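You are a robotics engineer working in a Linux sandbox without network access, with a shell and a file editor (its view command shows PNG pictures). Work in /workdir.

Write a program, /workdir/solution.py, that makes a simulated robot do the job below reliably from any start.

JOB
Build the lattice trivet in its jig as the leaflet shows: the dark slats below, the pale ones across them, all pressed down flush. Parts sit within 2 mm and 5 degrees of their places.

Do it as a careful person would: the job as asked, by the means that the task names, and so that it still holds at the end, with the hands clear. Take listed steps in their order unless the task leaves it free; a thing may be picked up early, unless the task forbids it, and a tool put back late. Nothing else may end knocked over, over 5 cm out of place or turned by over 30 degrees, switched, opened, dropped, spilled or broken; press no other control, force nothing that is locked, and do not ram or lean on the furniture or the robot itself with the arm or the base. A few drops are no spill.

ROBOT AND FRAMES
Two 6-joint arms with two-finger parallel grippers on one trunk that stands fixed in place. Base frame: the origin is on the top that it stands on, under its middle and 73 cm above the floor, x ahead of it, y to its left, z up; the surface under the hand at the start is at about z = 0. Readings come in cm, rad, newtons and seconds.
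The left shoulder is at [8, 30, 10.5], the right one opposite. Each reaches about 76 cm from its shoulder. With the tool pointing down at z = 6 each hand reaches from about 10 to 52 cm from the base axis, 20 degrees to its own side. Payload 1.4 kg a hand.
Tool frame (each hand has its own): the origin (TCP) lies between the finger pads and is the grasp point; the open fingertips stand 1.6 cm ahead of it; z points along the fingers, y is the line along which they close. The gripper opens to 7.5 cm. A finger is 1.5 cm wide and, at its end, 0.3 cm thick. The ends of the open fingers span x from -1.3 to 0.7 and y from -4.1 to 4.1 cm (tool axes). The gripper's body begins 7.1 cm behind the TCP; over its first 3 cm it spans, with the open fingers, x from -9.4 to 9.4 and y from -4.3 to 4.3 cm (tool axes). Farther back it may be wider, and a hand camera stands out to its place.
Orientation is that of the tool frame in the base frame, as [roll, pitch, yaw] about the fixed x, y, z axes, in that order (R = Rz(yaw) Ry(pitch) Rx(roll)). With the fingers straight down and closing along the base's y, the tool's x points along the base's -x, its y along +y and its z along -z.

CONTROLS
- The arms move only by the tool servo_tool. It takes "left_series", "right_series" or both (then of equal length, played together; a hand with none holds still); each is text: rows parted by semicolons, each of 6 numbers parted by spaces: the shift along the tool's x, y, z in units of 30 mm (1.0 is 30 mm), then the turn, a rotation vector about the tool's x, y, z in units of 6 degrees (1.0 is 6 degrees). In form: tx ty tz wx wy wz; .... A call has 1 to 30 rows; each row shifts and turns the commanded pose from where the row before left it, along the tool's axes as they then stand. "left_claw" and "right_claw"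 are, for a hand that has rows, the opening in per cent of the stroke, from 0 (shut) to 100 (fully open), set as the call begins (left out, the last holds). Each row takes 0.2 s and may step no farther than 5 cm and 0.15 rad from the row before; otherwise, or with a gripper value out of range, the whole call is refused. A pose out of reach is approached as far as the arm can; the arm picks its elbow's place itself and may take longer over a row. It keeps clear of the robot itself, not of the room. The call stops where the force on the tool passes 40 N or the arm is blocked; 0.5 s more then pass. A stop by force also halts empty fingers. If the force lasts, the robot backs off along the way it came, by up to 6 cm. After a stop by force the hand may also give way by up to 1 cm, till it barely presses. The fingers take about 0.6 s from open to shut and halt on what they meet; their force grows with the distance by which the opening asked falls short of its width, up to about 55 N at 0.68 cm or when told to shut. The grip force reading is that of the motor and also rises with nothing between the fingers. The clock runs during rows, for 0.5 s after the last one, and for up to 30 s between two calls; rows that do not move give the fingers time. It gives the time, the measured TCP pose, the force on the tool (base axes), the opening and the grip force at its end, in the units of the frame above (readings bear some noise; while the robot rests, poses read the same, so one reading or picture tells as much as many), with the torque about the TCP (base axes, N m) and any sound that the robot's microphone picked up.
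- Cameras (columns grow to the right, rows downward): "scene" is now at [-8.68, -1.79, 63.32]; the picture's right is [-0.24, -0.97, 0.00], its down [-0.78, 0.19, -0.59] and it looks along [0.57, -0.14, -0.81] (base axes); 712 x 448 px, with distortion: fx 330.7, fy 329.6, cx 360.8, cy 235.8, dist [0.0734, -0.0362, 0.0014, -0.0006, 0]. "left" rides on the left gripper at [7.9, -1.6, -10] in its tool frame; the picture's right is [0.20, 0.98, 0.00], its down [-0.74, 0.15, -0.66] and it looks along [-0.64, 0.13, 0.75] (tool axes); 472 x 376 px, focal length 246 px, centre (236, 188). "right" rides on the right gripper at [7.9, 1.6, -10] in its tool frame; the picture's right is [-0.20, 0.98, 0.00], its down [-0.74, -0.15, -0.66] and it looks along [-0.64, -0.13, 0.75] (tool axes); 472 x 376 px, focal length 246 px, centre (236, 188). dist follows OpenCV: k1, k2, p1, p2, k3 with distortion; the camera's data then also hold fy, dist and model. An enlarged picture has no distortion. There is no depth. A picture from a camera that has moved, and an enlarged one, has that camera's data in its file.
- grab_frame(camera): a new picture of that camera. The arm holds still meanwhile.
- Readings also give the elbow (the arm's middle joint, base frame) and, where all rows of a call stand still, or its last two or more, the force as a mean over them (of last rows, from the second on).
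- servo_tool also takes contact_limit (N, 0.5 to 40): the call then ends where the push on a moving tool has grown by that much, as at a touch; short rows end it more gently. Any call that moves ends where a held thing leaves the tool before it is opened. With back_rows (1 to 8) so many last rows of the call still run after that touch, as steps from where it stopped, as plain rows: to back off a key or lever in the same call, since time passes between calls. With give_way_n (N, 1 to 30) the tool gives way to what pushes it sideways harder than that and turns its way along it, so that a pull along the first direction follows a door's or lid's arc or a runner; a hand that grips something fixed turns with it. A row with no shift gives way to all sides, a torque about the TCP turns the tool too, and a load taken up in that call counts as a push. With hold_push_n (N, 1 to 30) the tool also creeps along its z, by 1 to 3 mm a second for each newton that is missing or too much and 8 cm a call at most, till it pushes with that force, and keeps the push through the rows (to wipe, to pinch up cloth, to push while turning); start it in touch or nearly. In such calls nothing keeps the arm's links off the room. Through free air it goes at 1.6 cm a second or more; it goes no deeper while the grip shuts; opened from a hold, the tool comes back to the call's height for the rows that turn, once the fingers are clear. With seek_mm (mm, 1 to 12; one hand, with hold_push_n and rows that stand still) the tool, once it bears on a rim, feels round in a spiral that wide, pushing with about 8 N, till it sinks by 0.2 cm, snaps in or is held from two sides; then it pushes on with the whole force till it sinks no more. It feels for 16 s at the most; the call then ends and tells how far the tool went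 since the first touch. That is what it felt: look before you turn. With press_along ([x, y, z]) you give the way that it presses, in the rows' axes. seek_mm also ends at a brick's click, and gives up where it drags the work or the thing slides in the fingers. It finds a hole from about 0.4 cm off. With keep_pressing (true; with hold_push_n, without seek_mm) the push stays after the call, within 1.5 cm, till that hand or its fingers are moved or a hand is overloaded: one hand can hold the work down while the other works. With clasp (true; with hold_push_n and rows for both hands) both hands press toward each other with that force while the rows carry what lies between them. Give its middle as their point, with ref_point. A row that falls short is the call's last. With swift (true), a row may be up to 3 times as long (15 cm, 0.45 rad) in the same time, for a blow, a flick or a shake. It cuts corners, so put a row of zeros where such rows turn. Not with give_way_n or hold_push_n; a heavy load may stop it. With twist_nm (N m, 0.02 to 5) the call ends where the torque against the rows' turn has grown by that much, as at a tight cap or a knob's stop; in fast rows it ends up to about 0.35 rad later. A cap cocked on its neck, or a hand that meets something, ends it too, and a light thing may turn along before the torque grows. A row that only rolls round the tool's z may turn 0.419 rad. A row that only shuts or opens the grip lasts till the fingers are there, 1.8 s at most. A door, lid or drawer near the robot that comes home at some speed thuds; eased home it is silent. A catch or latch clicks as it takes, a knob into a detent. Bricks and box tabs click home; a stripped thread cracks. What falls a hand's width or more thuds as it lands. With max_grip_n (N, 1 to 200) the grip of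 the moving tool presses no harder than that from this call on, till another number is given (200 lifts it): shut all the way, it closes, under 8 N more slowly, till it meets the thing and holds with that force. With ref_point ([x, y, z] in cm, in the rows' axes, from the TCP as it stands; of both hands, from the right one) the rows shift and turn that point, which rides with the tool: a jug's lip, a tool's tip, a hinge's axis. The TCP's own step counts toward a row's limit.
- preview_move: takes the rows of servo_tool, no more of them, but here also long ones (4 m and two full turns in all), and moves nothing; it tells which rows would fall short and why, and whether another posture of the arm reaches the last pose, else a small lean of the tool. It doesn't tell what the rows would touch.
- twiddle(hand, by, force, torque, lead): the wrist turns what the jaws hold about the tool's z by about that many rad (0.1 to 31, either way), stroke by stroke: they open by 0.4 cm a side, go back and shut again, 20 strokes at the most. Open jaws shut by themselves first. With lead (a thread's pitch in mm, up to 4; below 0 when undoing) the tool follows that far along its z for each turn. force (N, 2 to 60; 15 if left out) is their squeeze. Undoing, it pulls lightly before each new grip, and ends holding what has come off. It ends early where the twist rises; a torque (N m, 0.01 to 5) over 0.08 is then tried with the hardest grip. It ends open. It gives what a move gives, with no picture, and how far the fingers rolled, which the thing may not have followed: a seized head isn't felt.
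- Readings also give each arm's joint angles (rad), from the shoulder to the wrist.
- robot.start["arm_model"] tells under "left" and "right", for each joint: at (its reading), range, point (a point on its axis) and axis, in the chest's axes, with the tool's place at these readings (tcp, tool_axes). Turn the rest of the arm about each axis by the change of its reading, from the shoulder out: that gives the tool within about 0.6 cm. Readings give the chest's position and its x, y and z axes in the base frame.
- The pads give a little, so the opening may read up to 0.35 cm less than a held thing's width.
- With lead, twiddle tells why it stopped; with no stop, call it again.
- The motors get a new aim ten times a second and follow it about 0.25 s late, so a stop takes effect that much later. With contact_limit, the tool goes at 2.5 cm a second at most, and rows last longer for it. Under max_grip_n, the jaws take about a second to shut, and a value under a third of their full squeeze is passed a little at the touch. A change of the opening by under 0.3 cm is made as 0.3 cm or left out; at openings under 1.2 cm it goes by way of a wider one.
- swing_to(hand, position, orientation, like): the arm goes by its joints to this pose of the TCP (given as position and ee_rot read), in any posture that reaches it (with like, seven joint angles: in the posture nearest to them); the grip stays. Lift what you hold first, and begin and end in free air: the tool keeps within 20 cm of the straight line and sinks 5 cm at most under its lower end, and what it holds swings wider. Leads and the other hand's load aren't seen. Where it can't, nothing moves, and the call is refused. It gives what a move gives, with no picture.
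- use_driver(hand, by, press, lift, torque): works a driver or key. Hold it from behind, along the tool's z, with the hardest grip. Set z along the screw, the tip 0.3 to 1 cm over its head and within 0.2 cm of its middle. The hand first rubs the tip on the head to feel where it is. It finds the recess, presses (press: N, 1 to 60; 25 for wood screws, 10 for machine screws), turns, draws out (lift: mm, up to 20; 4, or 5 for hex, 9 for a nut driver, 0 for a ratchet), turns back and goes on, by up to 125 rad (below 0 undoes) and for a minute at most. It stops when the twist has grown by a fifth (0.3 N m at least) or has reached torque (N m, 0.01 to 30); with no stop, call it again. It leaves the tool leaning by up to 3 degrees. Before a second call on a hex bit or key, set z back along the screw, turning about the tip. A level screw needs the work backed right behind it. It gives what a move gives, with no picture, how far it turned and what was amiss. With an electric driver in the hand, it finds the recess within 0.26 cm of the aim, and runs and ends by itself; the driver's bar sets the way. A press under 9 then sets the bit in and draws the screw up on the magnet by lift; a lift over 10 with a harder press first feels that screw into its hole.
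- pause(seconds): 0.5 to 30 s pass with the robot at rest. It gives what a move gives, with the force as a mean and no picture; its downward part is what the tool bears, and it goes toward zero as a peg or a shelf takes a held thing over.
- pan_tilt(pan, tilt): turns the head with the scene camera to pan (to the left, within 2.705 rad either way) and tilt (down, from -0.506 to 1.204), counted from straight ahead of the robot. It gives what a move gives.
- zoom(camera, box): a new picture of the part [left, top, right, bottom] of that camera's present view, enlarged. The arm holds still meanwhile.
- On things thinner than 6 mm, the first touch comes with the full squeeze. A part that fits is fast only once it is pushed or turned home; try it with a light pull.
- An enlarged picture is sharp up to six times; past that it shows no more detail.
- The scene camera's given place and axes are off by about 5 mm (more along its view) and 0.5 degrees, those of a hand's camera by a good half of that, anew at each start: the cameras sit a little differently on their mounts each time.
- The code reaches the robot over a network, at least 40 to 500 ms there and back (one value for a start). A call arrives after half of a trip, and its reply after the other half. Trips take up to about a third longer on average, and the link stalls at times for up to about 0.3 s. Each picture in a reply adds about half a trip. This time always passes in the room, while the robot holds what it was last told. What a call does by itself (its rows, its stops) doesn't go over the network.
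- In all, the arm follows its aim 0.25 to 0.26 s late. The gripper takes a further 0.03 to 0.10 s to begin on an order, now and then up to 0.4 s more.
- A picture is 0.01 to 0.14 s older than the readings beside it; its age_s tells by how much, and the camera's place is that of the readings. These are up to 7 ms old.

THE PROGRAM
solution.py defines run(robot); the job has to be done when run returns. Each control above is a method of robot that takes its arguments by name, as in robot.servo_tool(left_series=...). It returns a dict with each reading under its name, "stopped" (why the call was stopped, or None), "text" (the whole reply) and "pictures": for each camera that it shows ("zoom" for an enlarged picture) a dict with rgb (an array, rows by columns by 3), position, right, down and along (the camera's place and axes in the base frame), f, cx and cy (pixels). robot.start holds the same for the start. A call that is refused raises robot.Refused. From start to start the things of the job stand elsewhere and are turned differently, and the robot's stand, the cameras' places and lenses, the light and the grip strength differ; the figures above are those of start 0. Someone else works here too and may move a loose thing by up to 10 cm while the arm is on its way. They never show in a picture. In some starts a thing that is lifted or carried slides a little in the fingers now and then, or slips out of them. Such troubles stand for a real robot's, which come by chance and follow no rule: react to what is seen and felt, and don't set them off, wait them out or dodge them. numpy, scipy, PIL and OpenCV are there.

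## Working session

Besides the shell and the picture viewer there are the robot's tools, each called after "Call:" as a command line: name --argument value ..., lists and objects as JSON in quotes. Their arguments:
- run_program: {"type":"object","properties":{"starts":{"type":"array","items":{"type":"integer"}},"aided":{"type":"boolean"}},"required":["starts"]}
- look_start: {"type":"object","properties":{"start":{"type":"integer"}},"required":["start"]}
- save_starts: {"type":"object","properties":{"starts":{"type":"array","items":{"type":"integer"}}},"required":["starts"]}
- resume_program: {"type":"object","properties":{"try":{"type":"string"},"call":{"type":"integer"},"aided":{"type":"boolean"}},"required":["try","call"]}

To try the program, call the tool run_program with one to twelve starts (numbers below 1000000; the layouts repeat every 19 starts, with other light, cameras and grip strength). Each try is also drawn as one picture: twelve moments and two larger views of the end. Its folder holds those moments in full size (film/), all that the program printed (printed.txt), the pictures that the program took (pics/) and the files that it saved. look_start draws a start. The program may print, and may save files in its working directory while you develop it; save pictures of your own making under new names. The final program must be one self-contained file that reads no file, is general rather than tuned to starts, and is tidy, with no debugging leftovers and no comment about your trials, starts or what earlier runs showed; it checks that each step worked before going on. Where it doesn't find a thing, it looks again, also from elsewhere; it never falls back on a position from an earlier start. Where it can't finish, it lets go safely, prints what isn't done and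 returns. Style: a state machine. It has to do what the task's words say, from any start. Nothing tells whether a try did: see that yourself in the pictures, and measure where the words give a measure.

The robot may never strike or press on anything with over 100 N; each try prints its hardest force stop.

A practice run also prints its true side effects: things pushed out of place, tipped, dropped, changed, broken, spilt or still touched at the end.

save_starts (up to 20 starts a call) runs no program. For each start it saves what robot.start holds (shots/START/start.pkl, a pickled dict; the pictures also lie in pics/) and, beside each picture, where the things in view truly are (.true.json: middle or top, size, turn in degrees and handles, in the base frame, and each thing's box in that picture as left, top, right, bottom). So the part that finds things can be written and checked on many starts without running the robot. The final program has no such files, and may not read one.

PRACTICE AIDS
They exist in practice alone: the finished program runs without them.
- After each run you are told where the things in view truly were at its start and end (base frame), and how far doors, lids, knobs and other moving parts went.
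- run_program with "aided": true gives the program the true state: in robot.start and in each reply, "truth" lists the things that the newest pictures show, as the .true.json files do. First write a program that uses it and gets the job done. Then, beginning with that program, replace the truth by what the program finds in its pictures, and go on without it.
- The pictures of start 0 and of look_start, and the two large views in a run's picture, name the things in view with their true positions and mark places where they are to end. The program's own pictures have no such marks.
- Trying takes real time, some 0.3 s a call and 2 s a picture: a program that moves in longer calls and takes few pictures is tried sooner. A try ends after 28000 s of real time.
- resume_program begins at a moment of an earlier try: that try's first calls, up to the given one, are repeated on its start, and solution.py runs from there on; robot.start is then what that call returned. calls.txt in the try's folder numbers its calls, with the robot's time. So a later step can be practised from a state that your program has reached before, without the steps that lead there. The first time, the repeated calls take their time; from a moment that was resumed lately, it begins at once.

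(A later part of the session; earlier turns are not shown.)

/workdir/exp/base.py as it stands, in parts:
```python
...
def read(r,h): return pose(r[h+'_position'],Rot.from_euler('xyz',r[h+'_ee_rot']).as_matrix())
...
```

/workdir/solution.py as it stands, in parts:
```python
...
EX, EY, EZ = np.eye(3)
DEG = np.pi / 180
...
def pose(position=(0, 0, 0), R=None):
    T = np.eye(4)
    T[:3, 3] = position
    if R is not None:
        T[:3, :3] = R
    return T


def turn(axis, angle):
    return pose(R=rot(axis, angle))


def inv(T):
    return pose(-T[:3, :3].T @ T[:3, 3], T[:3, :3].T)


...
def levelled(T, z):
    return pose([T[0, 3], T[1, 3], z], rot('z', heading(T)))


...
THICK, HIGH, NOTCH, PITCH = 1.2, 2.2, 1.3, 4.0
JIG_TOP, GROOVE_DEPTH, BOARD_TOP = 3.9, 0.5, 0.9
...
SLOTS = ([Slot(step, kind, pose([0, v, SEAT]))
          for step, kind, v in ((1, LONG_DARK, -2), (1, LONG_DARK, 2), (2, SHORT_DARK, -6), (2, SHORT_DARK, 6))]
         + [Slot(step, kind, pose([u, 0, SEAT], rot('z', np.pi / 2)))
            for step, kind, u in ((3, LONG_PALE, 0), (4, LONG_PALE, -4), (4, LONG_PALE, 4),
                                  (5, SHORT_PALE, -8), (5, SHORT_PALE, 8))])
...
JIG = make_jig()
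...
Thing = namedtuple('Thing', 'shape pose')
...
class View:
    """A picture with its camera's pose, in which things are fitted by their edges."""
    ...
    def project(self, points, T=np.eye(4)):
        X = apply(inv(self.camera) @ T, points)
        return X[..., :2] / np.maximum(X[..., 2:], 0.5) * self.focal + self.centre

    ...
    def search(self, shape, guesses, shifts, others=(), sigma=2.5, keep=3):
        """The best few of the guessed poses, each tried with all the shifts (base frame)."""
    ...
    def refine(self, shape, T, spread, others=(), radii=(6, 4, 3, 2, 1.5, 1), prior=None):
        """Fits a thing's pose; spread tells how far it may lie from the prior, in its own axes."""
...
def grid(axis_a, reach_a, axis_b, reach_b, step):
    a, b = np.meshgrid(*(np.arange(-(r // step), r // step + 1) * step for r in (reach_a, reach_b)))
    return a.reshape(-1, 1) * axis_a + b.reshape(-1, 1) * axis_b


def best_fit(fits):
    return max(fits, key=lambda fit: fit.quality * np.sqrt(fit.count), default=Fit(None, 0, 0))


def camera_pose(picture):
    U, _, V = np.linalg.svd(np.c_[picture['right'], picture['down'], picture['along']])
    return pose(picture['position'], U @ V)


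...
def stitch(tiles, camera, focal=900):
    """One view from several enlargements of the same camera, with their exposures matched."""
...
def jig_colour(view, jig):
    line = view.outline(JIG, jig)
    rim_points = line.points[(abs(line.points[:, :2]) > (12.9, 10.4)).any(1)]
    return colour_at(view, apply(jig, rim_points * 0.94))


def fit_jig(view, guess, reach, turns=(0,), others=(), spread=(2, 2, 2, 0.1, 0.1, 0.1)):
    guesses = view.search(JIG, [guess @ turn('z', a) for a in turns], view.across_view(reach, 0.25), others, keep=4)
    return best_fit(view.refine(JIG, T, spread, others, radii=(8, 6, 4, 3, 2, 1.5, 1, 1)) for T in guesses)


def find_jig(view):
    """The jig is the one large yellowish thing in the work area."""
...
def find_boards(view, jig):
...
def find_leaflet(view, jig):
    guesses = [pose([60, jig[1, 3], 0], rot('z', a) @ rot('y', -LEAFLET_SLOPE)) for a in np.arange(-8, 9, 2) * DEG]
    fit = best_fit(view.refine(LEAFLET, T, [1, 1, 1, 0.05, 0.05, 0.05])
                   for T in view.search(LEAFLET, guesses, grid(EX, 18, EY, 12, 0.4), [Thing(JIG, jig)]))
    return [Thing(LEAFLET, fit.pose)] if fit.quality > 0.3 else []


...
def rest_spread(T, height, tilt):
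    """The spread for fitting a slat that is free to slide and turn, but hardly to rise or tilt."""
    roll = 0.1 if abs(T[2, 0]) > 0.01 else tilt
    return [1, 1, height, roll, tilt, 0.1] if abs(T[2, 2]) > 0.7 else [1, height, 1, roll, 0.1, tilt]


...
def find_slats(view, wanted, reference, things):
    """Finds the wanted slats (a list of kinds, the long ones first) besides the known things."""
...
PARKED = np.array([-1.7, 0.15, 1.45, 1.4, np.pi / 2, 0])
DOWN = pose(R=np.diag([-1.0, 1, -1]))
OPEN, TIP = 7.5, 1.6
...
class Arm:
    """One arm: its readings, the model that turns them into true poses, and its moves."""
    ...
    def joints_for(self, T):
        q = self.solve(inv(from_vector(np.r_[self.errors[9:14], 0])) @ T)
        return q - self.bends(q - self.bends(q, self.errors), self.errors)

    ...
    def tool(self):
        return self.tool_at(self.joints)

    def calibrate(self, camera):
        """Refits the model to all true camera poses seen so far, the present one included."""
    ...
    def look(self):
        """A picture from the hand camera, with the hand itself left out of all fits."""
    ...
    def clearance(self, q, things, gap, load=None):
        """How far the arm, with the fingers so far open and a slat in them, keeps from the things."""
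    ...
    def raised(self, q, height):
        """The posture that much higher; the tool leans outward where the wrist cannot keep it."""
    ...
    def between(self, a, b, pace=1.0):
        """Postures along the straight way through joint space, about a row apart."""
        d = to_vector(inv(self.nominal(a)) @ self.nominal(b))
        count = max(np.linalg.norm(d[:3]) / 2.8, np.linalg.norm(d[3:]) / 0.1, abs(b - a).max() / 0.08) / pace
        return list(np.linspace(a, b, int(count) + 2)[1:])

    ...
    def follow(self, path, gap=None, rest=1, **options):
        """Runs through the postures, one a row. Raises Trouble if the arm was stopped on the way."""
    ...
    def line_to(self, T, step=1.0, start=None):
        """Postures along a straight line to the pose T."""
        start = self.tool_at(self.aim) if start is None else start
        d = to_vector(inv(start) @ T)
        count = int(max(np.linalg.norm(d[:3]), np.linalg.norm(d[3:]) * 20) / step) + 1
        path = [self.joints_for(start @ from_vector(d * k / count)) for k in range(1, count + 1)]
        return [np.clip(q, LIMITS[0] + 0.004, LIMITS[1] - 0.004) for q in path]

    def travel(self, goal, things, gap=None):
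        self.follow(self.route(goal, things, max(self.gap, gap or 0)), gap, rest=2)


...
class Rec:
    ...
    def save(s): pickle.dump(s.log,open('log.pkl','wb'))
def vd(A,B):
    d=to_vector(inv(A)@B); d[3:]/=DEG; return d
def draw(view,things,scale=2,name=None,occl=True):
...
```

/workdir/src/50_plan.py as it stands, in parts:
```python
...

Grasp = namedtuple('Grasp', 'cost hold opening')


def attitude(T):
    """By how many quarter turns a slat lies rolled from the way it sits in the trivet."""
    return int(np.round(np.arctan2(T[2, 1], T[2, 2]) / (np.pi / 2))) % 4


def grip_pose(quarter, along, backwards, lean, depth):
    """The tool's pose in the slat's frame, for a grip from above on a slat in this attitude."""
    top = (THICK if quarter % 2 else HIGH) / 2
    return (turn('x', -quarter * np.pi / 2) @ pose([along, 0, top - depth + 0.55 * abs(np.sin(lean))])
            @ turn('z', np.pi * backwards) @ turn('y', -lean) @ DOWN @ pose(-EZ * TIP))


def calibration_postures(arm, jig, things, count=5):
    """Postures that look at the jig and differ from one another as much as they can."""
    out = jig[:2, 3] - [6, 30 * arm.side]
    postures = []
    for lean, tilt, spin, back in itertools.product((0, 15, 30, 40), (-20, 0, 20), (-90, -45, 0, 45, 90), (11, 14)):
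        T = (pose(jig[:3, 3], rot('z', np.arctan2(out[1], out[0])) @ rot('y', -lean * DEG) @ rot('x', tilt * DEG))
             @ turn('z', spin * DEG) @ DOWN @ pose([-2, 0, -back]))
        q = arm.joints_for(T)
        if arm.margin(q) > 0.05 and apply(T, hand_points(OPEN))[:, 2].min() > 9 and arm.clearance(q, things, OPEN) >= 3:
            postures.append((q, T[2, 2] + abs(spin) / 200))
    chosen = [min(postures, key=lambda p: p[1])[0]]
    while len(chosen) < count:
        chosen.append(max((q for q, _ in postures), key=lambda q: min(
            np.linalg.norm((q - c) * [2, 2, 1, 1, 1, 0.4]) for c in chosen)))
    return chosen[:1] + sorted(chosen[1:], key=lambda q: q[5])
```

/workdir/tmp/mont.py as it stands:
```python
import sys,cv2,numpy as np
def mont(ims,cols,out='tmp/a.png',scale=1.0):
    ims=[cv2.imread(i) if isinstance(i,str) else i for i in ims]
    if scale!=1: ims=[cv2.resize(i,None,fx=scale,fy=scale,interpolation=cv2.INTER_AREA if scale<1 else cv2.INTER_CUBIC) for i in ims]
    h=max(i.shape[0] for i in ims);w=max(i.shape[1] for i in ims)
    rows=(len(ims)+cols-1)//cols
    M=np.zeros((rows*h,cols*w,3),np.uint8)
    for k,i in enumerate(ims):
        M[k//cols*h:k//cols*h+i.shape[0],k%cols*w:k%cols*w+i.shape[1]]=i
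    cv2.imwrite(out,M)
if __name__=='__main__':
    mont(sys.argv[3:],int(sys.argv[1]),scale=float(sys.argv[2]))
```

```bash
cd /workdir; python3 - <<'E'
s=open('src/50_plan.py').read()
a=s.index("Grasp = namedtuple");b=s.index("def attitude")
s=s[:a]+'''Plan = namedtuple('Plan', 'cost arm slat grip opening target')
LEANS = np.array([-20, -12, -5, 3, 10, 17, 24, 31]) * DEG
RELEASE = 2.0


'''+s[b:]
a=s.index("def grip_pose");b=s.index("def calibration_postures")
s=s[:a]+'''def width(slat):
    return HIGH if attitude(slat.pose) % 2 else THICK


def grip_pose(quarter, along, way, lean, depth):
    """The tool's pose in the slat's frame, for a grip from above on a slat in this attitude."""
    top = (THICK if quarter % 2 else HIGH) / 2
    off_centre = depth * (np.tan(39 * DEG - lean) - np.tan(lean)) / 2
    return (turn('x', -quarter * np.pi / 2) @ pose([along - way * off_centre, 0, top - depth + 0.55 * abs(np.sin(lean))])
            @ turn('z', np.pi * (way < 0)) @ turn('y', -lean) @ DOWN @ pose(-EZ * TIP))


def grips(kind, quarter):
    """Grips on the teeth of a slat, with their costs; the hand camera should see the slat's end."""
    depths = (0.9, 0.7) if quarter % 2 else (1.2, 1.0, 0.8)
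    for along, way, lean, depth in itertools.product(kind.boxes[1:, :, 0].mean(1), (1, -1), LEANS, depths):
        in_view = kind.length / 2 + way * along
        cost = 0.12 * abs(along) + 1.5 * abs(lean - 3 * DEG) + 2 * (depths[0] - depth) + 2 * (in_view < 4)
        yield cost + 1.5 * (kind.look == 'pale' and in_view > 6.5), grip_pose(quarter, along, way, lean, depth)


def stance_cost(arm, T, things, gap, least=0.15):
    """How awkward it is for the arm to come straight down to this pose; infinite if it cannot."""
    q = arm.joints_for(T)
    margin = arm.margin(q)
    if margin < 0.03 or arm.margin(arm.joints_for(pose(EZ * 2.5) @ T)) < 0.02:
        return np.inf
    clear = arm.clearance(q, things, gap)
    if clear < least:
        return np.inf
    return 6 * max(0.15 - margin, 0) + 4 * max(0.5 - clear, 0) + 0.6 * abs(q[4] - np.pi / 2) + 0.03 * np.hypot(
        T[0, 3] - 6, T[1, 3] - 30 * arm.side)


def pick_ups(arm, slat, things):
    """The ways in which the arm can take hold of the slat where it lies."""
    for cost, grip in grips(slat.shape, attitude(slat.pose)):
        for play in (1.5, 0.8):
            opening = width(slat) + play
            stance = stance_cost(arm, slat.pose @ grip, things, opening)
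            if stance < np.inf:
                yield Plan(cost + stance + 1.5 - play, arm, slat, grip, opening, None)
                break


def with_target(plans, targets, things):
    """The cheapest of the plans that can also set the slat down at one of the targets."""
    best = Plan(np.inf, *[None] * 5)
    for plan in sorted(plans, key=lambda p: p.cost):
        if plan.cost > best.cost:
            break
        for target in targets:
            for T in (target, target @ turn('z', np.pi)):
                cost = plan.cost + stance_cost(plan.arm, T @ plan.grip, things, RELEASE)
                if cost < best.cost:
                    best = plan._replace(cost=cost, target=T)
    return best


'''+s[b:]
open('src/50_plan.py','w').write(s)
E
cat > exp/e6.py <<'E'
def scene(R,head):
    tiles=[]
    for x0,x1 in ((8,36),(32,62)):
        for y0,y1 in ((-62,-18),(-22,24),(20,66)):
            px=head.project(np.array(list(itertools.product((x0,x1),(y0,y1),(0,5)))))
            box=np.clip(np.r_[px.min(0),px.max(0)],0,[712,448,712,448])
            tiles.append(R.zoom(camera='scene',box=[int(b) for b in box])['pictures']['zoom'])
    return stitch(tiles,camera_pose(tiles[0]))
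def run(robot):
    R=Rec(robot)
    try: go(R)
    finally: R.save()
def go(R):
    arms={n:Arm(R,n) for n in ('left','right')}
    for a in arms.values(): a.follow(a.between(a.aim,a.raised(a.aim,5))+a.between(a.raised(a.aim,5),PARKED))
    R.pan_tilt(pan=0.05,tilt=0.97)
    p=R.grab_frame(camera='scene')['pictures']['scene']
    v=scene(R,View(p,camera_pose(p)))
    f=find_jig(v);J=levelled(f.pose,JIG_TOP);v.camera=J@inv(f.pose)@v.camera
    fixed=[Thing(JIG,J)]+find_boards(v,J)+find_leaflet(v,J)
    S=find_slats(v,[x.kind for x in SLOTS],jig_colour(v,J),fixed)
    for a in arms.values():
        for i,q in enumerate(calibration_postures(a,J,fixed+S)):
            a.travel(q,fixed+S,OPEN)
            w=a.look()
            f=fit_jig(w,J,5 if i==0 else 2.5,np.array((-6,-3,0,3,6) if i==0 else (-2,0,2))*DEG)
            a.calibrate(J@inv(f.pose)@w.camera)
        a.travel(PARKED,fixed+S)
    seated=[];last=None
    for k,slot in enumerate(SLOTS):
        t0=time.time()
        plans=[p for a in arms.values() for s in S if s.shape is slot.kind and attitude(s.pose)==0 for p in pick_ups(a,s,fixed+seated+[o for o in S if o is not s])]
        P=with_target(plans,[J@slot.pose],fixed+seated)
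        if P.arm is None: print('no plan');continue
        a=P.arm;print('==',k,'call',R.n,a.name,'cost %.1f'%P.cost,'grip',P.grip[:3,3],'lean %.0f'%(np.arccos(-P.grip[2,2])/DEG),P.opening,'t %.1f'%(time.time()-t0))
        if last not in (None,a): last.travel(PARKED,fixed+S+seated)
        last=a
        rest=[o for o in S if o is not P.slat];things=fixed+seated+rest
        a.travel(a.raised(a.joints_for(P.slat.pose@P.grip),5.5),things+[P.slat],OPEN)
        w=a.look();kind=slot.kind
        f=best_fit(w.refine(kind,T,rest_spread(T,.3,.03),things,prior=P.slat.pose) for T in w.search(kind,[P.slat.pose],grid(P.slat.pose[:3,0],3,P.slat.pose[:3,1],1.5,.15),things))
        print(' look q %.2f'%f.quality,vd(P.slat.pose,f.pose));draw(w,[Thing(kind,f.pose)],2,'k%d_a.png'%k)
        G=f.pose@P.grip
        a.follow(a.line_to(pose(EZ*2.5)@G),P.opening,rest=2)
        lag=a.aim-a.joints
        a.follow([q+lag*.5 for q in a.line_to(G,.6)],rest=2);print(' at grasp',vd(G,a.tool))
        a.follow([a.aim],0,rest=4);H=inv(a.tool)@f.pose;H=inv(P.grip);print(' gap',a.gap,R.log[-1][2][a.name+'_finger_force'])
        a.load=Thing(kind,H);S=rest
        a.follow(a.line_to(pose(EZ*2.5)@G));things=fixed+seated+S
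        up=1.0 if kind.look=='dark' else 2.7
        goal=inv(J)@P.target
        a.travel(a.joints_for(pose(EZ*up)@P.target@inv(H)),things)
        def measure(tag):
            nonlocal H
            w=a.look();T=a.tool@H
            f=best_fit(w.refine(kind,X,[.5,.05,.3,.01,.08,.008],prior=T) for X in w.search(kind,[T],grid(T[:3,0],1.5,T[:3,2],.6,.15)))
            g=w.refine(JIG,J,[.5,.5,.5,.02,.02,.02],seated+[Thing(kind,f.pose)],radii=(8,6,4,3,2,1.5,1,1))
            rel=inv(g.pose)@f.pose
            print(' ',tag,'q %.2f %.2f/%d'%(f.quality,g.quality,g.count),'dH',vd(T,f.pose),'dJ',vd(J,g.pose),'ERR',vd(goal,rel),'lag',(a.joints-a.aim)/DEG)
            H=inv(a.tool)@f.pose
            draw(w,[Thing(kind,f.pose),Thing(JIG,g.pose)]+seated,2,'k%d_%s.png'%(k,tag))
            return g.pose
        for i in range(3):
            Jl=measure('h%d'%i)
            want=pose(EZ*up)@Jl@goal@inv(H)
            if i<2: a.follow([a.aim+a.joints_for(want)-a.joints],rest=2)
        lag=a.aim-a.joints
        a.follow([q+lag for q in a.line_to(pose(-EZ*.4)@Jl@goal@inv(H),.3,a.tool)],rest=2);print('  force',a.force)
        measure('down')
        a.follow([a.aim],RELEASE,rest=2);a.load=None
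        a.follow(a.line_to(pose(EZ*3)@a.tool));a.follow([a.raised(a.aim,2.5)],OPEN,rest=2)
        w=a.look();g=w.refine(JIG,Jl,[.5,.5,.5,.02,.02,.02],seated+[Thing(kind,Jl@goal)],radii=(8,6,4,3,2,1.5,1,1))
        f=w.refine(kind,g.pose@goal,[.3,.3,.5,.05,.05,.03],seated+[Thing(JIG,g.pose)]);draw(w,[Thing(kind,f.pose),Thing(JIG,g.pose)],2,'k%d_z.png'%k)
        print('  RESULT q %.2f'%f.quality,vd(g.pose@goal,f.pose),[(t['centre'],t['tilt']) for t in R.log[-1][2].get('truth',[]) if t['name'].endswith('slat') and t['centre'][2]>4])
        seated.append(Thing(kind,J@goal))
    a.travel(PARKED,fixed+seated+S)
E
cat src/*.py exp/e6.py > solution.py
```

```text
(no output)
```

Call:
run_program --starts '[4]' --aided true

```text
start 4: the program crashed; ended at 372 s after 202 calls; force stops 0; side effects: none; picture: runs/011_start4/film.png
truly, at the start (base frame, cm): trivet jig middle [38.0, 4.1, 2.0], turned -90.0 degrees; long walnut slat middle [36.7, 36.3, 2.0], turned -2.0 degrees; long walnut slat middle [47.1, 26.7, 2.0], turned -4.0 degrees; short walnut slat middle [32.3, 26.8, 2.0], turned -104.0 degrees; short walnut slat middle [47.7, 30.6, 2.0], turned 2.0 degrees; long maple slat middle [38.3, -16.8, 2.0], turned 6.0 degrees; long maple slat middle [38.1, -27.7, 2.0], turned -1.0 degrees; long maple slat middle [37.2, -32.4, 2.0], turned -2.0 degrees; short maple slat middle [38.0, -23.1, 2.0], turned -3.0 degrees; short maple slat middle [32.9, -39.2, 2.0], turned -151.0 degrees; dark slat board middle [38.6, 33.3, 0.5], turned -90.0 degrees; pale slat board middle [38.1, -27.7, 0.5], turned -92.0 degrees; orange featherboard middle [38.4, 61.0, 0.7], turned 1.0 degrees; trivet leaflet middle [66.0, 1.2, 13.3], turned -92.0 degrees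; new featherboard middle [38.4, 70.5, 0.7], turned -4.0 degrees
truly, at the end (base frame, cm): trivet jig middle [38.0, 4.1, 2.0], turned -90.0 degrees; long walnut slat middle [40.0, 4.1, 4.5], turned -90.0 degrees; long walnut slat middle [36.0, 4.1, 4.5], turned -90.0 degrees; short walnut slat middle [44.0, 4.1, 4.5], turned -90.0 degrees; short walnut slat middle [32.0, 4.1, 4.5], turned -90.0 degrees; long maple slat middle [38.0, 8.1, 4.5], turned 0.0 degrees; long maple slat middle [38.0, 0.1, 4.5], turned 0.0 degrees; long maple slat middle [38.3, 4.1, 5.6], turned 0.0 degrees; short maple slat middle [38.1, 12.1, 4.5], turned 0.0 degrees; short maple slat middle [38.0, -3.9, 4.5], turned 180.0 degrees; dark slat board middle [38.6, 33.3, 0.5], turned -90.0 degrees; trivet leaflet middle [66.0, 1.2, 13.3], turned -92.0 degrees; orange featherboard middle [38.4, 61.0, 0.7], turned 1.0 degrees; new featherboard middle [38.4, 70.5, 0.7], turned -4.0 degrees; pale slat board middle [38.1, -27.7, 0.5], turned -92.0 degrees
  0.37 -0.04] lag [-0.34  0.37 -0.66  0.57 -0.39 -0.59]
  force [ 0.9 -0.1  3.4]
  down q 0.55 0.74/88 dH [-0.01 -0.   -0.   -0.05  0.1  -0.  ] dJ [-0.05  0.15 -0.09  0.17  0.    0.29] ERR [-0.08  0.05  0.12  0.18 -0.18 -0.12] lag [-0.28 -0.28 -0.76  0.94 -0.35 -0.42]
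  RESULT q 0.58 [-0.18  0.01  0.07 -0.95 -1.66  0.09] [([40.0, 4.1, 4.5], 0), ([36.0, 4.1, 4.5], 0), ([44.0, 4.1, 4.5], 0), ([32.0, 4.1, 4.5], 0), ([38.0, 8.1, 4.5], 0), ([38.0, 0.1, 4.5], 0), ([38.3, 4.1, 5.6], 0), ([38.0, -3.9, 4.5], 0)]
== 8 call 184 right cost 4.6 grip [ 0.55 -0.    1.55] lean 31 2.7 t 0.1
 look q 0.60 [ 0.1   0.32  0.02 -0.02 -0.1  -0.09]
 at grasp [-0.07 -0.09 -0.   -0.15 -0.   -0.15]
 gap 1.1 59.1
  h0 q 0.60 0.61/88 dH [ 0.25 -0.02 -0.03 -0.09 -0.22  0.02] dJ [ 0.08 -0.03  0.13  0.05 -0.21  0.04] ERR [ 0.11  0.21  2.18  0.32 -0.93  0.11] lag [-0.47  0.59 -0.51  0.29 -0.7  -0.47]
  h1 q 0.63 0.62/86 dH [ 0.01 -0.01  0.   -0.04 -0.05 -0.01] dJ [ 0.07 -0.01  0.1   0.07 -0.33  0.05] ERR [ 0.03 -0.01  2.79  0.13  0.12 -0.23] lag [-0.38  0.51 -0.51  0.46 -0.46 -0.2 ]
  h2 q 0.62 0.57/81 dH [ 0.03 -0.01  0.01 -0.07 -0.12  0.05] dJ [ 0.05 -0.02  0.14 -0.   -0.16  0.11] ERR [ 0.04  0.01  2.42 -0.2   0.01  0.23] lag [-0.33 -0.22  1.54 -1.05 -0.33 -0.47]
  force [-0.8 -2.3 -0.1]
  down q 0.62 0.45/92 dH [-0.03 -0.    0.01  0.01  0.27  0.01] dJ [-0.05  0.13  0.58 -1.56  1.71 -0.8 ] ERR [ 0.04 -0.06  0.24 -2.14 -1.08  0.92] lag [-0.23 -0.85  0.89 -0.09 -0.27 -0.37]
  RESULT q 0.57 [ 0.03 -0.05  0.06 -0.4  -0.28 -0.01] [([40.0, 4.1, 4.5], 0), ([36.0, 4.1, 4.5], 0), ([44.0, 4.1, 4.5], 0), ([32.0, 4.1, 4.5], 0), ([38.0, 8.1, 4.5], 0), ([38.0, 0.1, 4.5], 0), ([38.3, 4.1, 5.6], 0), ([38.1, 12.1, 4.5], 0), ([38.0, -3.9, 4.5], 0)]
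Traceback (most recent call last):
  File "solution.py", line 941, in run
    try: go(R)
         ~~^^^
  File "solution.py", line 1006, in go
    a.travel(PARKED,fixed+seated+S)
    ~~~~~~~~^^^^^^^^^^^^^^^^^^^^^^^
  File "solution.py", line 819, in travel
    self.follow(self.route(goal, things, max(self.gap, gap or 0)), gap, rest=2)
                ~~~~~~~~~~^^^^^^^^^^^^^^^^^^^^^^^^^^^^^^^^^^^^^^^
  File "solution.py", line 783, in route
    raise Trouble('no free way for the %s arm' % self.name)
<run_path>.Trouble: no free way for the right arm
```

```bash
cd /workdir; sed 's/\[(\[.*//' runs/011_start4/printed.txt | head -64; cd runs/011_start4; python3 ../../tmp/mont.py 3 0.66 k0_h2.png k1_down.png k4_h2.png k4_down.png k5_h2.png k8_down.png k0_z.png k4_z.png k8_z.png 2>/dev/null || (cd /workdir; python3 tmp/mont.py 3 0.66 runs/011_start4/{k0_h2,k1_down,k4_h2,k4_down,k5_h2,k8_down,k0_z,k4_z,k8_z}.png)
```

```text
== 0 call 38 left cost 2.4 grip [ 2.49 -0.    1.53] lean 3 2.7 t 0.5
 look q 0.77 [ 0.3  -0.08 -0.03 -0.59 -0.65 -0.26]
 at grasp [ 0.15  0.02 -0.07  0.02 -0.09 -0.14]
 gap 1.1 58.7
  h0 q 0.61 0.74/309 dH [-0.12  0.02 -0.13 -0.04  1.57  0.04] dJ [-0.03  0.16 -0.   -0.04  0.17 -0.29] ERR [ 0.11 -0.12  0.81  0.1   1.16  0.47] lag [-0.13 -0.1   0.3   0.02  0.13 -0.  ]
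  h1 q 0.66 0.73/313 dH [-0.    0.01 -0.02 -0.04 -0.04 -0.05] dJ [-0.02  0.16 -0.02  0.06  0.01 -0.26] ERR [-0.07 -0.07  1.14 -0.38  0.48 -0.07] lag [-0.2  -0.35  0.36 -0.2  -0.01 -0.05]
  h2 q 0.59 0.72/312 dH [-0.    0.    0.01 -0.02  0.09 -0.03] dJ [-0.02  0.18 -0.   -0.04  0.07 -0.24] ERR [-0.02 -0.    1.04  0.04  0.22 -0.12] lag [-0.22 -0.55  0.58 -0.37 -0.14 -0.14]
  force [ 2.5 -0.6  3.3]
  down q 0.65 0.73/296 dH [ 0.02  0.01  0.04  0.03 -0.17  0.12] dJ [-0.04  0.15 -0.02  0.03  0.1  -0.3 ] ERR [-0.03  0.02  0.19  0.06 -0.15 -0.05] lag [-0.2  -0.39 -0.9   0.99 -0.25 -0.35]
  RESULT q 0.67 [ 0.02  0.04 -0.02  0.2   0.73  0.08] 
== 1 call 56 left cost 2.6 grip [ 2.49 -0.    1.53] lean 3 2.7 t 0.3
 look q 0.73 [ 0.25 -0.21 -0.04 -0.74 -0.29 -0.02]
 at grasp [-0.    0.08 -0.13 -0.17 -0.17  0.02]
 gap 1.09 59.4
  h0 q 0.57 0.73/289 dH [ 0.04  0.03 -0.08 -0.03  0.87  0.12] dJ [-0.05  0.14 -0.02  0.06  0.12 -0.23] ERR [ 0.25 -0.3   0.99 -0.12  0.62  0.61] lag [-0.31  0.14 -0.32  0.25  0.11 -0.06]
  h1 q 0.58 0.73/276 dH [ 0.01  0.01 -0.03 -0.05 -0.86 -0.01] dJ [-0.07  0.18 -0.01  0.11  0.02 -0.34] ERR [ 0.03  0.05  0.95 -0.09 -0.43  0.01] lag [-0.36 -0.25  0.29 -0.18 -0.15 -0.18]
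  h2 q 0.58 0.73/276 dH [ 0.01  0.01 -0.03 -0.01 -0.34 -0.01] dJ [-0.06  0.17 -0.02  0.1   0.02 -0.34] ERR [ 0.04  0.06  0.92 -0.1  -0.77 -0.  ] lag [-0.18 -0.14  0.27 -0.07  0.23 -0.01]
  force [ 1.1 -1.1  3.3]
  down q 0.60 0.73/273 dH [-0.02  0.01 -0.07  0.09  2.7   0.01] dJ [-0.05  0.13 -0.03  0.16  0.09 -0.2 ] ERR [-0.1  -0.01  0.22 -0.06  2.39 -0.02] lag [-0.06 -0.03 -1.45  1.61  0.5   0.21]
  RESULT q 0.65 [ 0.02 -0.01 -0.11  0.04  0.72  0.05] 
== 2 call 74 left cost 2.6 grip [ 2.49 -0.    1.53] lean 3 2.7 t 0.5
 look q 0.70 [ 0.16  0.28 -0.05  0.07  0.45 -0.22]
 at grasp [ 0.08  0.05 -0.15 -0.17  0.31  0.03]
 gap 1.1 59.0
  h0 q 0.65 0.73/198 dH [-0.18  0.02 -0.13 -0.14  2.21  0.12] dJ [ 0.02  0.18 -0.03  0.07  0.03 -0.18] ERR [-0.11 -0.18  0.76 -0.05  2.12  0.26] lag [-0.11  0.08  0.22 -0.12 -0.04 -0.15]
  h1 q 0.68 0.72/209 dH [-0.02 -0.   -0.05 -0.18  0.05 -0.  ] dJ [ 0.03  0.17 -0.01 -0.1   0.   -0.28] ERR [-0.12 -0.15  1.17 -0.62  0.46  0.24] lag [-0.1  -0.31  0.27 -0.52 -0.    0.01]
  h2 q 0.66 0.73/213 dH [ 0.    0.   -0.01 -0.09 -0.2   0.05] dJ [ 0.02  0.16  0.   -0.11  0.01 -0.24] ERR [-0.04  0.07  1.04  0.1  -0.55  0.09] lag [ 0.06  0.24 -0.85  0.39  0.17  0.24]
  force [ 0.7 -0.3  2.6]
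  down q 0.61 0.71/186 dH [ 0.04  0.01 -0.07  0.02 -0.84  0.11] dJ [ 0.08  0.09 -0.06 -0.03  0.04 -0.08] ERR [-0.01  0.01  0.08 -0.6  -0.49 -0.18] lag [-0.02 -0.53 -0.58  0.24  0.17  0.03]
  RESULT q 0.67 [ 0.04  0.03  0.02 -0.26  0.38 -0.1 ] 
== 3 call 92 left cost 2.5 grip [ 2.49 -0.    1.53] lean 3 2.7 t 0.2
 look q 0.75 [ 0.26 -0.26  0.04 -0.69 -0.3   0.1 ]
 at grasp [-0.14 -0.05 -0.41 -0.05 -0.29 -0.05]
 gap 1.09 59.2
  h0 q 0.58 0.82/191 dH [ 0.19  0.04 -0.2  -0.04  2.    0.15] dJ [-0.13  0.17 -0.    0.09  0.14 -0.34] ERR [ 0.26 -0.35  1.08 -0.22  2.11  0.74] lag [-0.29  0.08 -0.78  0.48 -0.13 -0.03]
  h1 q 0.59 0.82/187 dH [-0.03  0.01 -0.09 -0.07 -0.74 -0.07] dJ [-0.11  0.18 -0.02  0.15  0.02 -0.29] ERR [-0.03 -0.14  0.93 -0.61 -0.46 -0.35] lag [-0.33 -0.2  -0.4  -0.07  0.11 -0.31]
  h2 q 0.60 0.82/180 dH [ 0.01  0.   -0.05 -0.03 -0.34  0.  ] dJ [-0.06  0.15 -0.01  0.16  0.09 -0.23] ERR [-0.09  0.04  0.85 -0.12 -0.65 -0.13] lag [-0.14  0.01 -0.47 -0.11  0.34 -0.2 ]
  force [ 1.7 -1.   3.7]
  down q 0.62 0.84/166 dH [ 0.03  0.01 -0.08 -0.11 -0.58 -0.03] dJ [-0.05  0.12 -0.04  0.19  0.09 -0.16] ERR [-0.01  0.07  0.09 -0.15 -0.53 -0.11] lag [-0.08 -0.25 -1.35  0.98  0.33 -0.15]
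  RESULT q 0.64 [ 0.    0.07  0.02 -0.12  0.51  0.06] 
== 4 call 110 right cost 3.4 grip [ 4.5  -0.    1.57] lean 10 2.7 t 0.7
 look q 0.59 [0.41 0.13 0.04 0.11 0.12 0.27]
 at grasp [-0.02  0.03  0.04  0.04 -0.12 -0.12]
 gap 1.1 59.0
  h0 q 0.63 0.79/246 dH [-0.14 -0.    0.14 -0.11 -0.27 -0.25] dJ [-0.01  0.05  0.02  0.13 -0.22  0.12] ERR [-0.06  0.08  2.85  0.35 -0.5  -0.41] lag [-0.01  0.09 -0.28  0.61 -0.13  0.03]
  h1 q 0.66 0.80/241 dH [ 0.04 -0.    0.08 -0.09  0.12 -0.1 ] dJ [ 0.    0.05  0.04  0.19 -0.21  0.16] ERR [-0.01  0.11  2.45  0.09 -0.05 -0.29] lag [-0.18  0.28  0.08  0.34 -0.19  0.01]
  h2 q 0.65 0.79/238 dH [ 0.01 -0.    0.02 -0.04 -0.03 -0.03] dJ [ 0.03  0.11  0.01  0.16 -0.16  0.18] ERR [-0.08  0.01  2.76 -0.17  0.11 -0.06] lag [-0.18  0.19  0.24  0.1  -0.1   0.02]
  force [3.3 4.4 8.7]
  down q 0.65 0.80/194 dH [-0.01 -0.01 -0.05 -0.   -0.21  0.08] dJ [ 0.07  0.14 -0.07  0.21 -0.22  0.24] ERR [-0.1  -0.03  1.3  -0.71  0.48  0.03] lag [-0.21 -0.94 -1.59  2.05 -0.09 -0.01]
  RESULT q 0.57 [-0.25  0.    1.01 -1.78  0.32  0.17] 
== 5 call 130 right cost 3.4 grip [ 4.5  -0.    1.57] lean 10 2.7 t 0.5
 look q 0.62 [ 0.19  0.26 -0.03  0.06 -0.31 -0.02]
 at grasp [ 0.01 -0.03 -0.03  0.   -0.09  0.18]
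 gap 1.1 59.0
  h0 q 0.65 0.78/217 dH [ 0.04 -0.    0.07 -0.1  -0.27 -0.  ] dJ [-0.02  0.06 -0.05  0.21 -0.11  0.06] ERR [-0.15 -0.05  3.14 -0.4  -0.17  0.07] lag [-0.3  -0.01 -0.68  0.43 -0.41 -0.38]
  h1 q 0.69 0.74/209 dH [ 0.   -0.    0.03 -0.08  0.13 -0.04] dJ [-0.03  0.1  -0.06  0.12  0.06  0.08] ERR [ 0.04  0.12  2.43  0.2  -0.14 -0.02] lag [-0.27  0.18 -0.35  0.34 -0.24 -0.4 ]
  h2 q 0.69 0.75/217 dH [ 0.01 -0.    0.02 -0.09  0.06 -0.  ] dJ [ 0.02  0.12 -0.02  0.14 -0.1   0.15] ERR [ 0.1   0.04  2.71  0.1  -0.05 -0.01] lag [-0.2   0.13 -0.33  0.5  -0.31 -0.39]
  force [1.3 1.6 2. ]
  down q 0.56 0.69/160 dH [ 0.02 -0.    0.    0.01 -0.12 -0.05] dJ [-0.01  0.13 -0.05  0.2  -0.1   0.13] ERR [ 0.07 -0.04  0.09 -0.04  0.01 -0.12] lag [-0.13 -0.16 -0.93  1.31 -0.29 -0.23]
  RESULT q 0.57 [ 0.13 -0.02 -0.01  0.23  0.9   0.17] 
== 6 call 148 right cost 3.8 grip [-4.5   0.    1.57] lean 10 2.7 t 0.2
 look q 0.60 [-0.36 -0.18  0.06 -0.24 -0.    0.02]
 at grasp [ 0.    0.01 -0.05 -0.27 -0.17 -0.08]
 gap 1.1 59.0
```

```bash
cd /workdir; python3 tmp/mont.py 3 0.66 runs/011_start4/{k0_h2,k1_down,k4_h2,k4_down,k5_h2,k8_down,k0_z,k4_z,k8_z}.png
```

```text
(no output)
```

View /workdir/tmp/a.png

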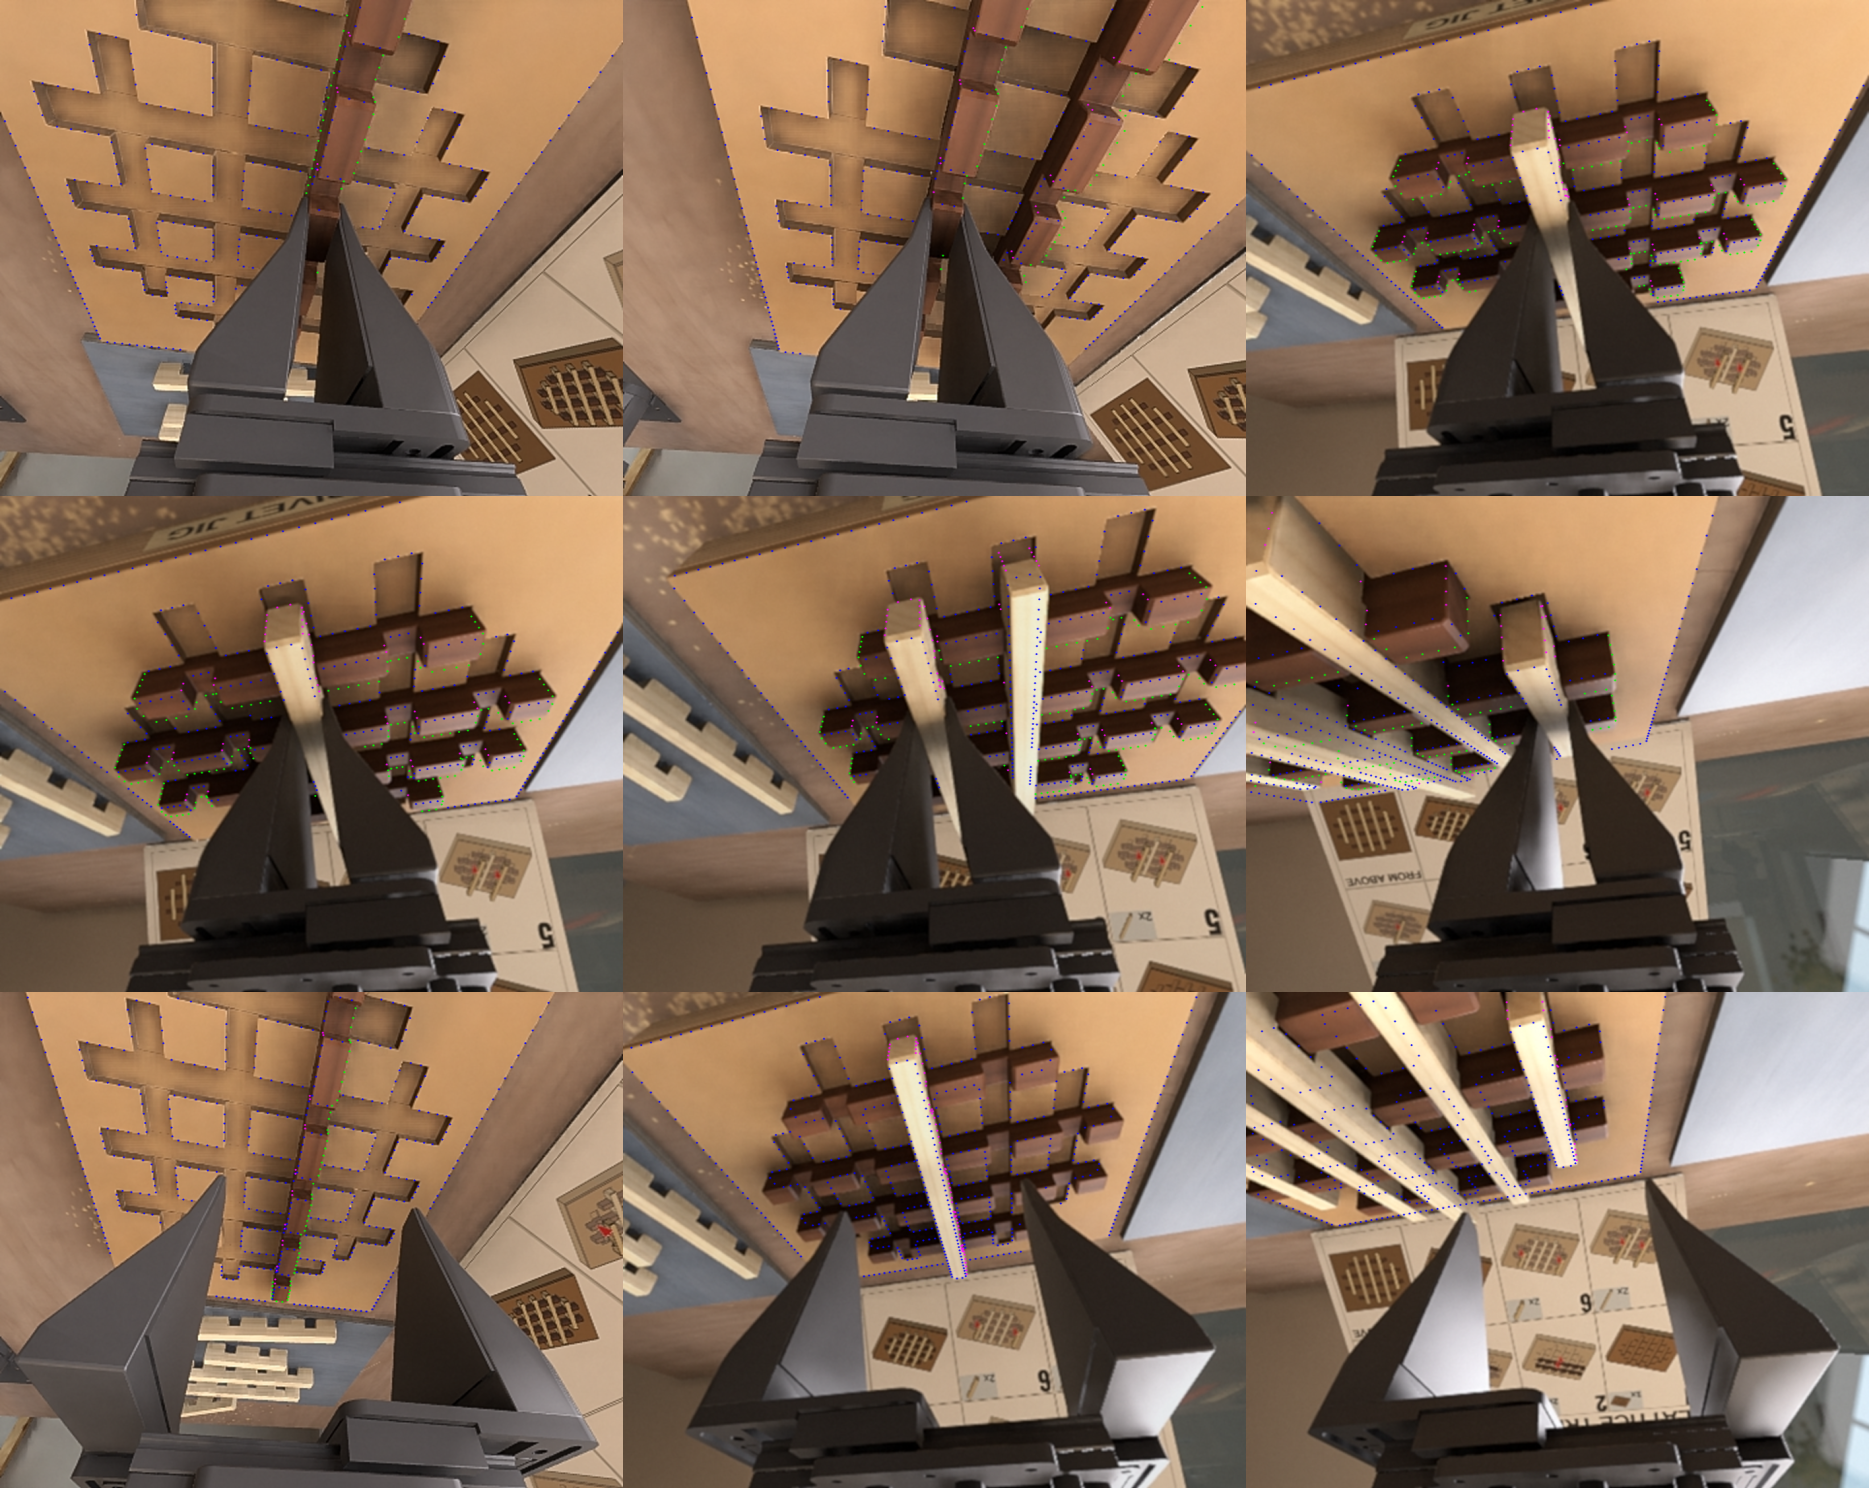

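```bash
cd /workdir; python3 - <<'E'
import cv2,sys,pickle,numpy as np
sys.path.insert(0,'tmp')
from mont import mont
d='runs/011_start4/'
ims=[]
for n,(x,y) in (('k4_h2',(440,210)),('k4_down',(440,210)),('k5_h2',(440,210)),('k5_down',(440,210)),('k7_h2',(440,210)),('k8_h2',(440,220)),('k0_h2',(530,130)),('k3_h2',(530,130))):
    im=cv2.imread(d+n+'.png');ims.append(im[max(y-110,0):y+130,x-80:x+80])
mont(ims,4,scale=2.9)
E
```

```text
(no output)
```

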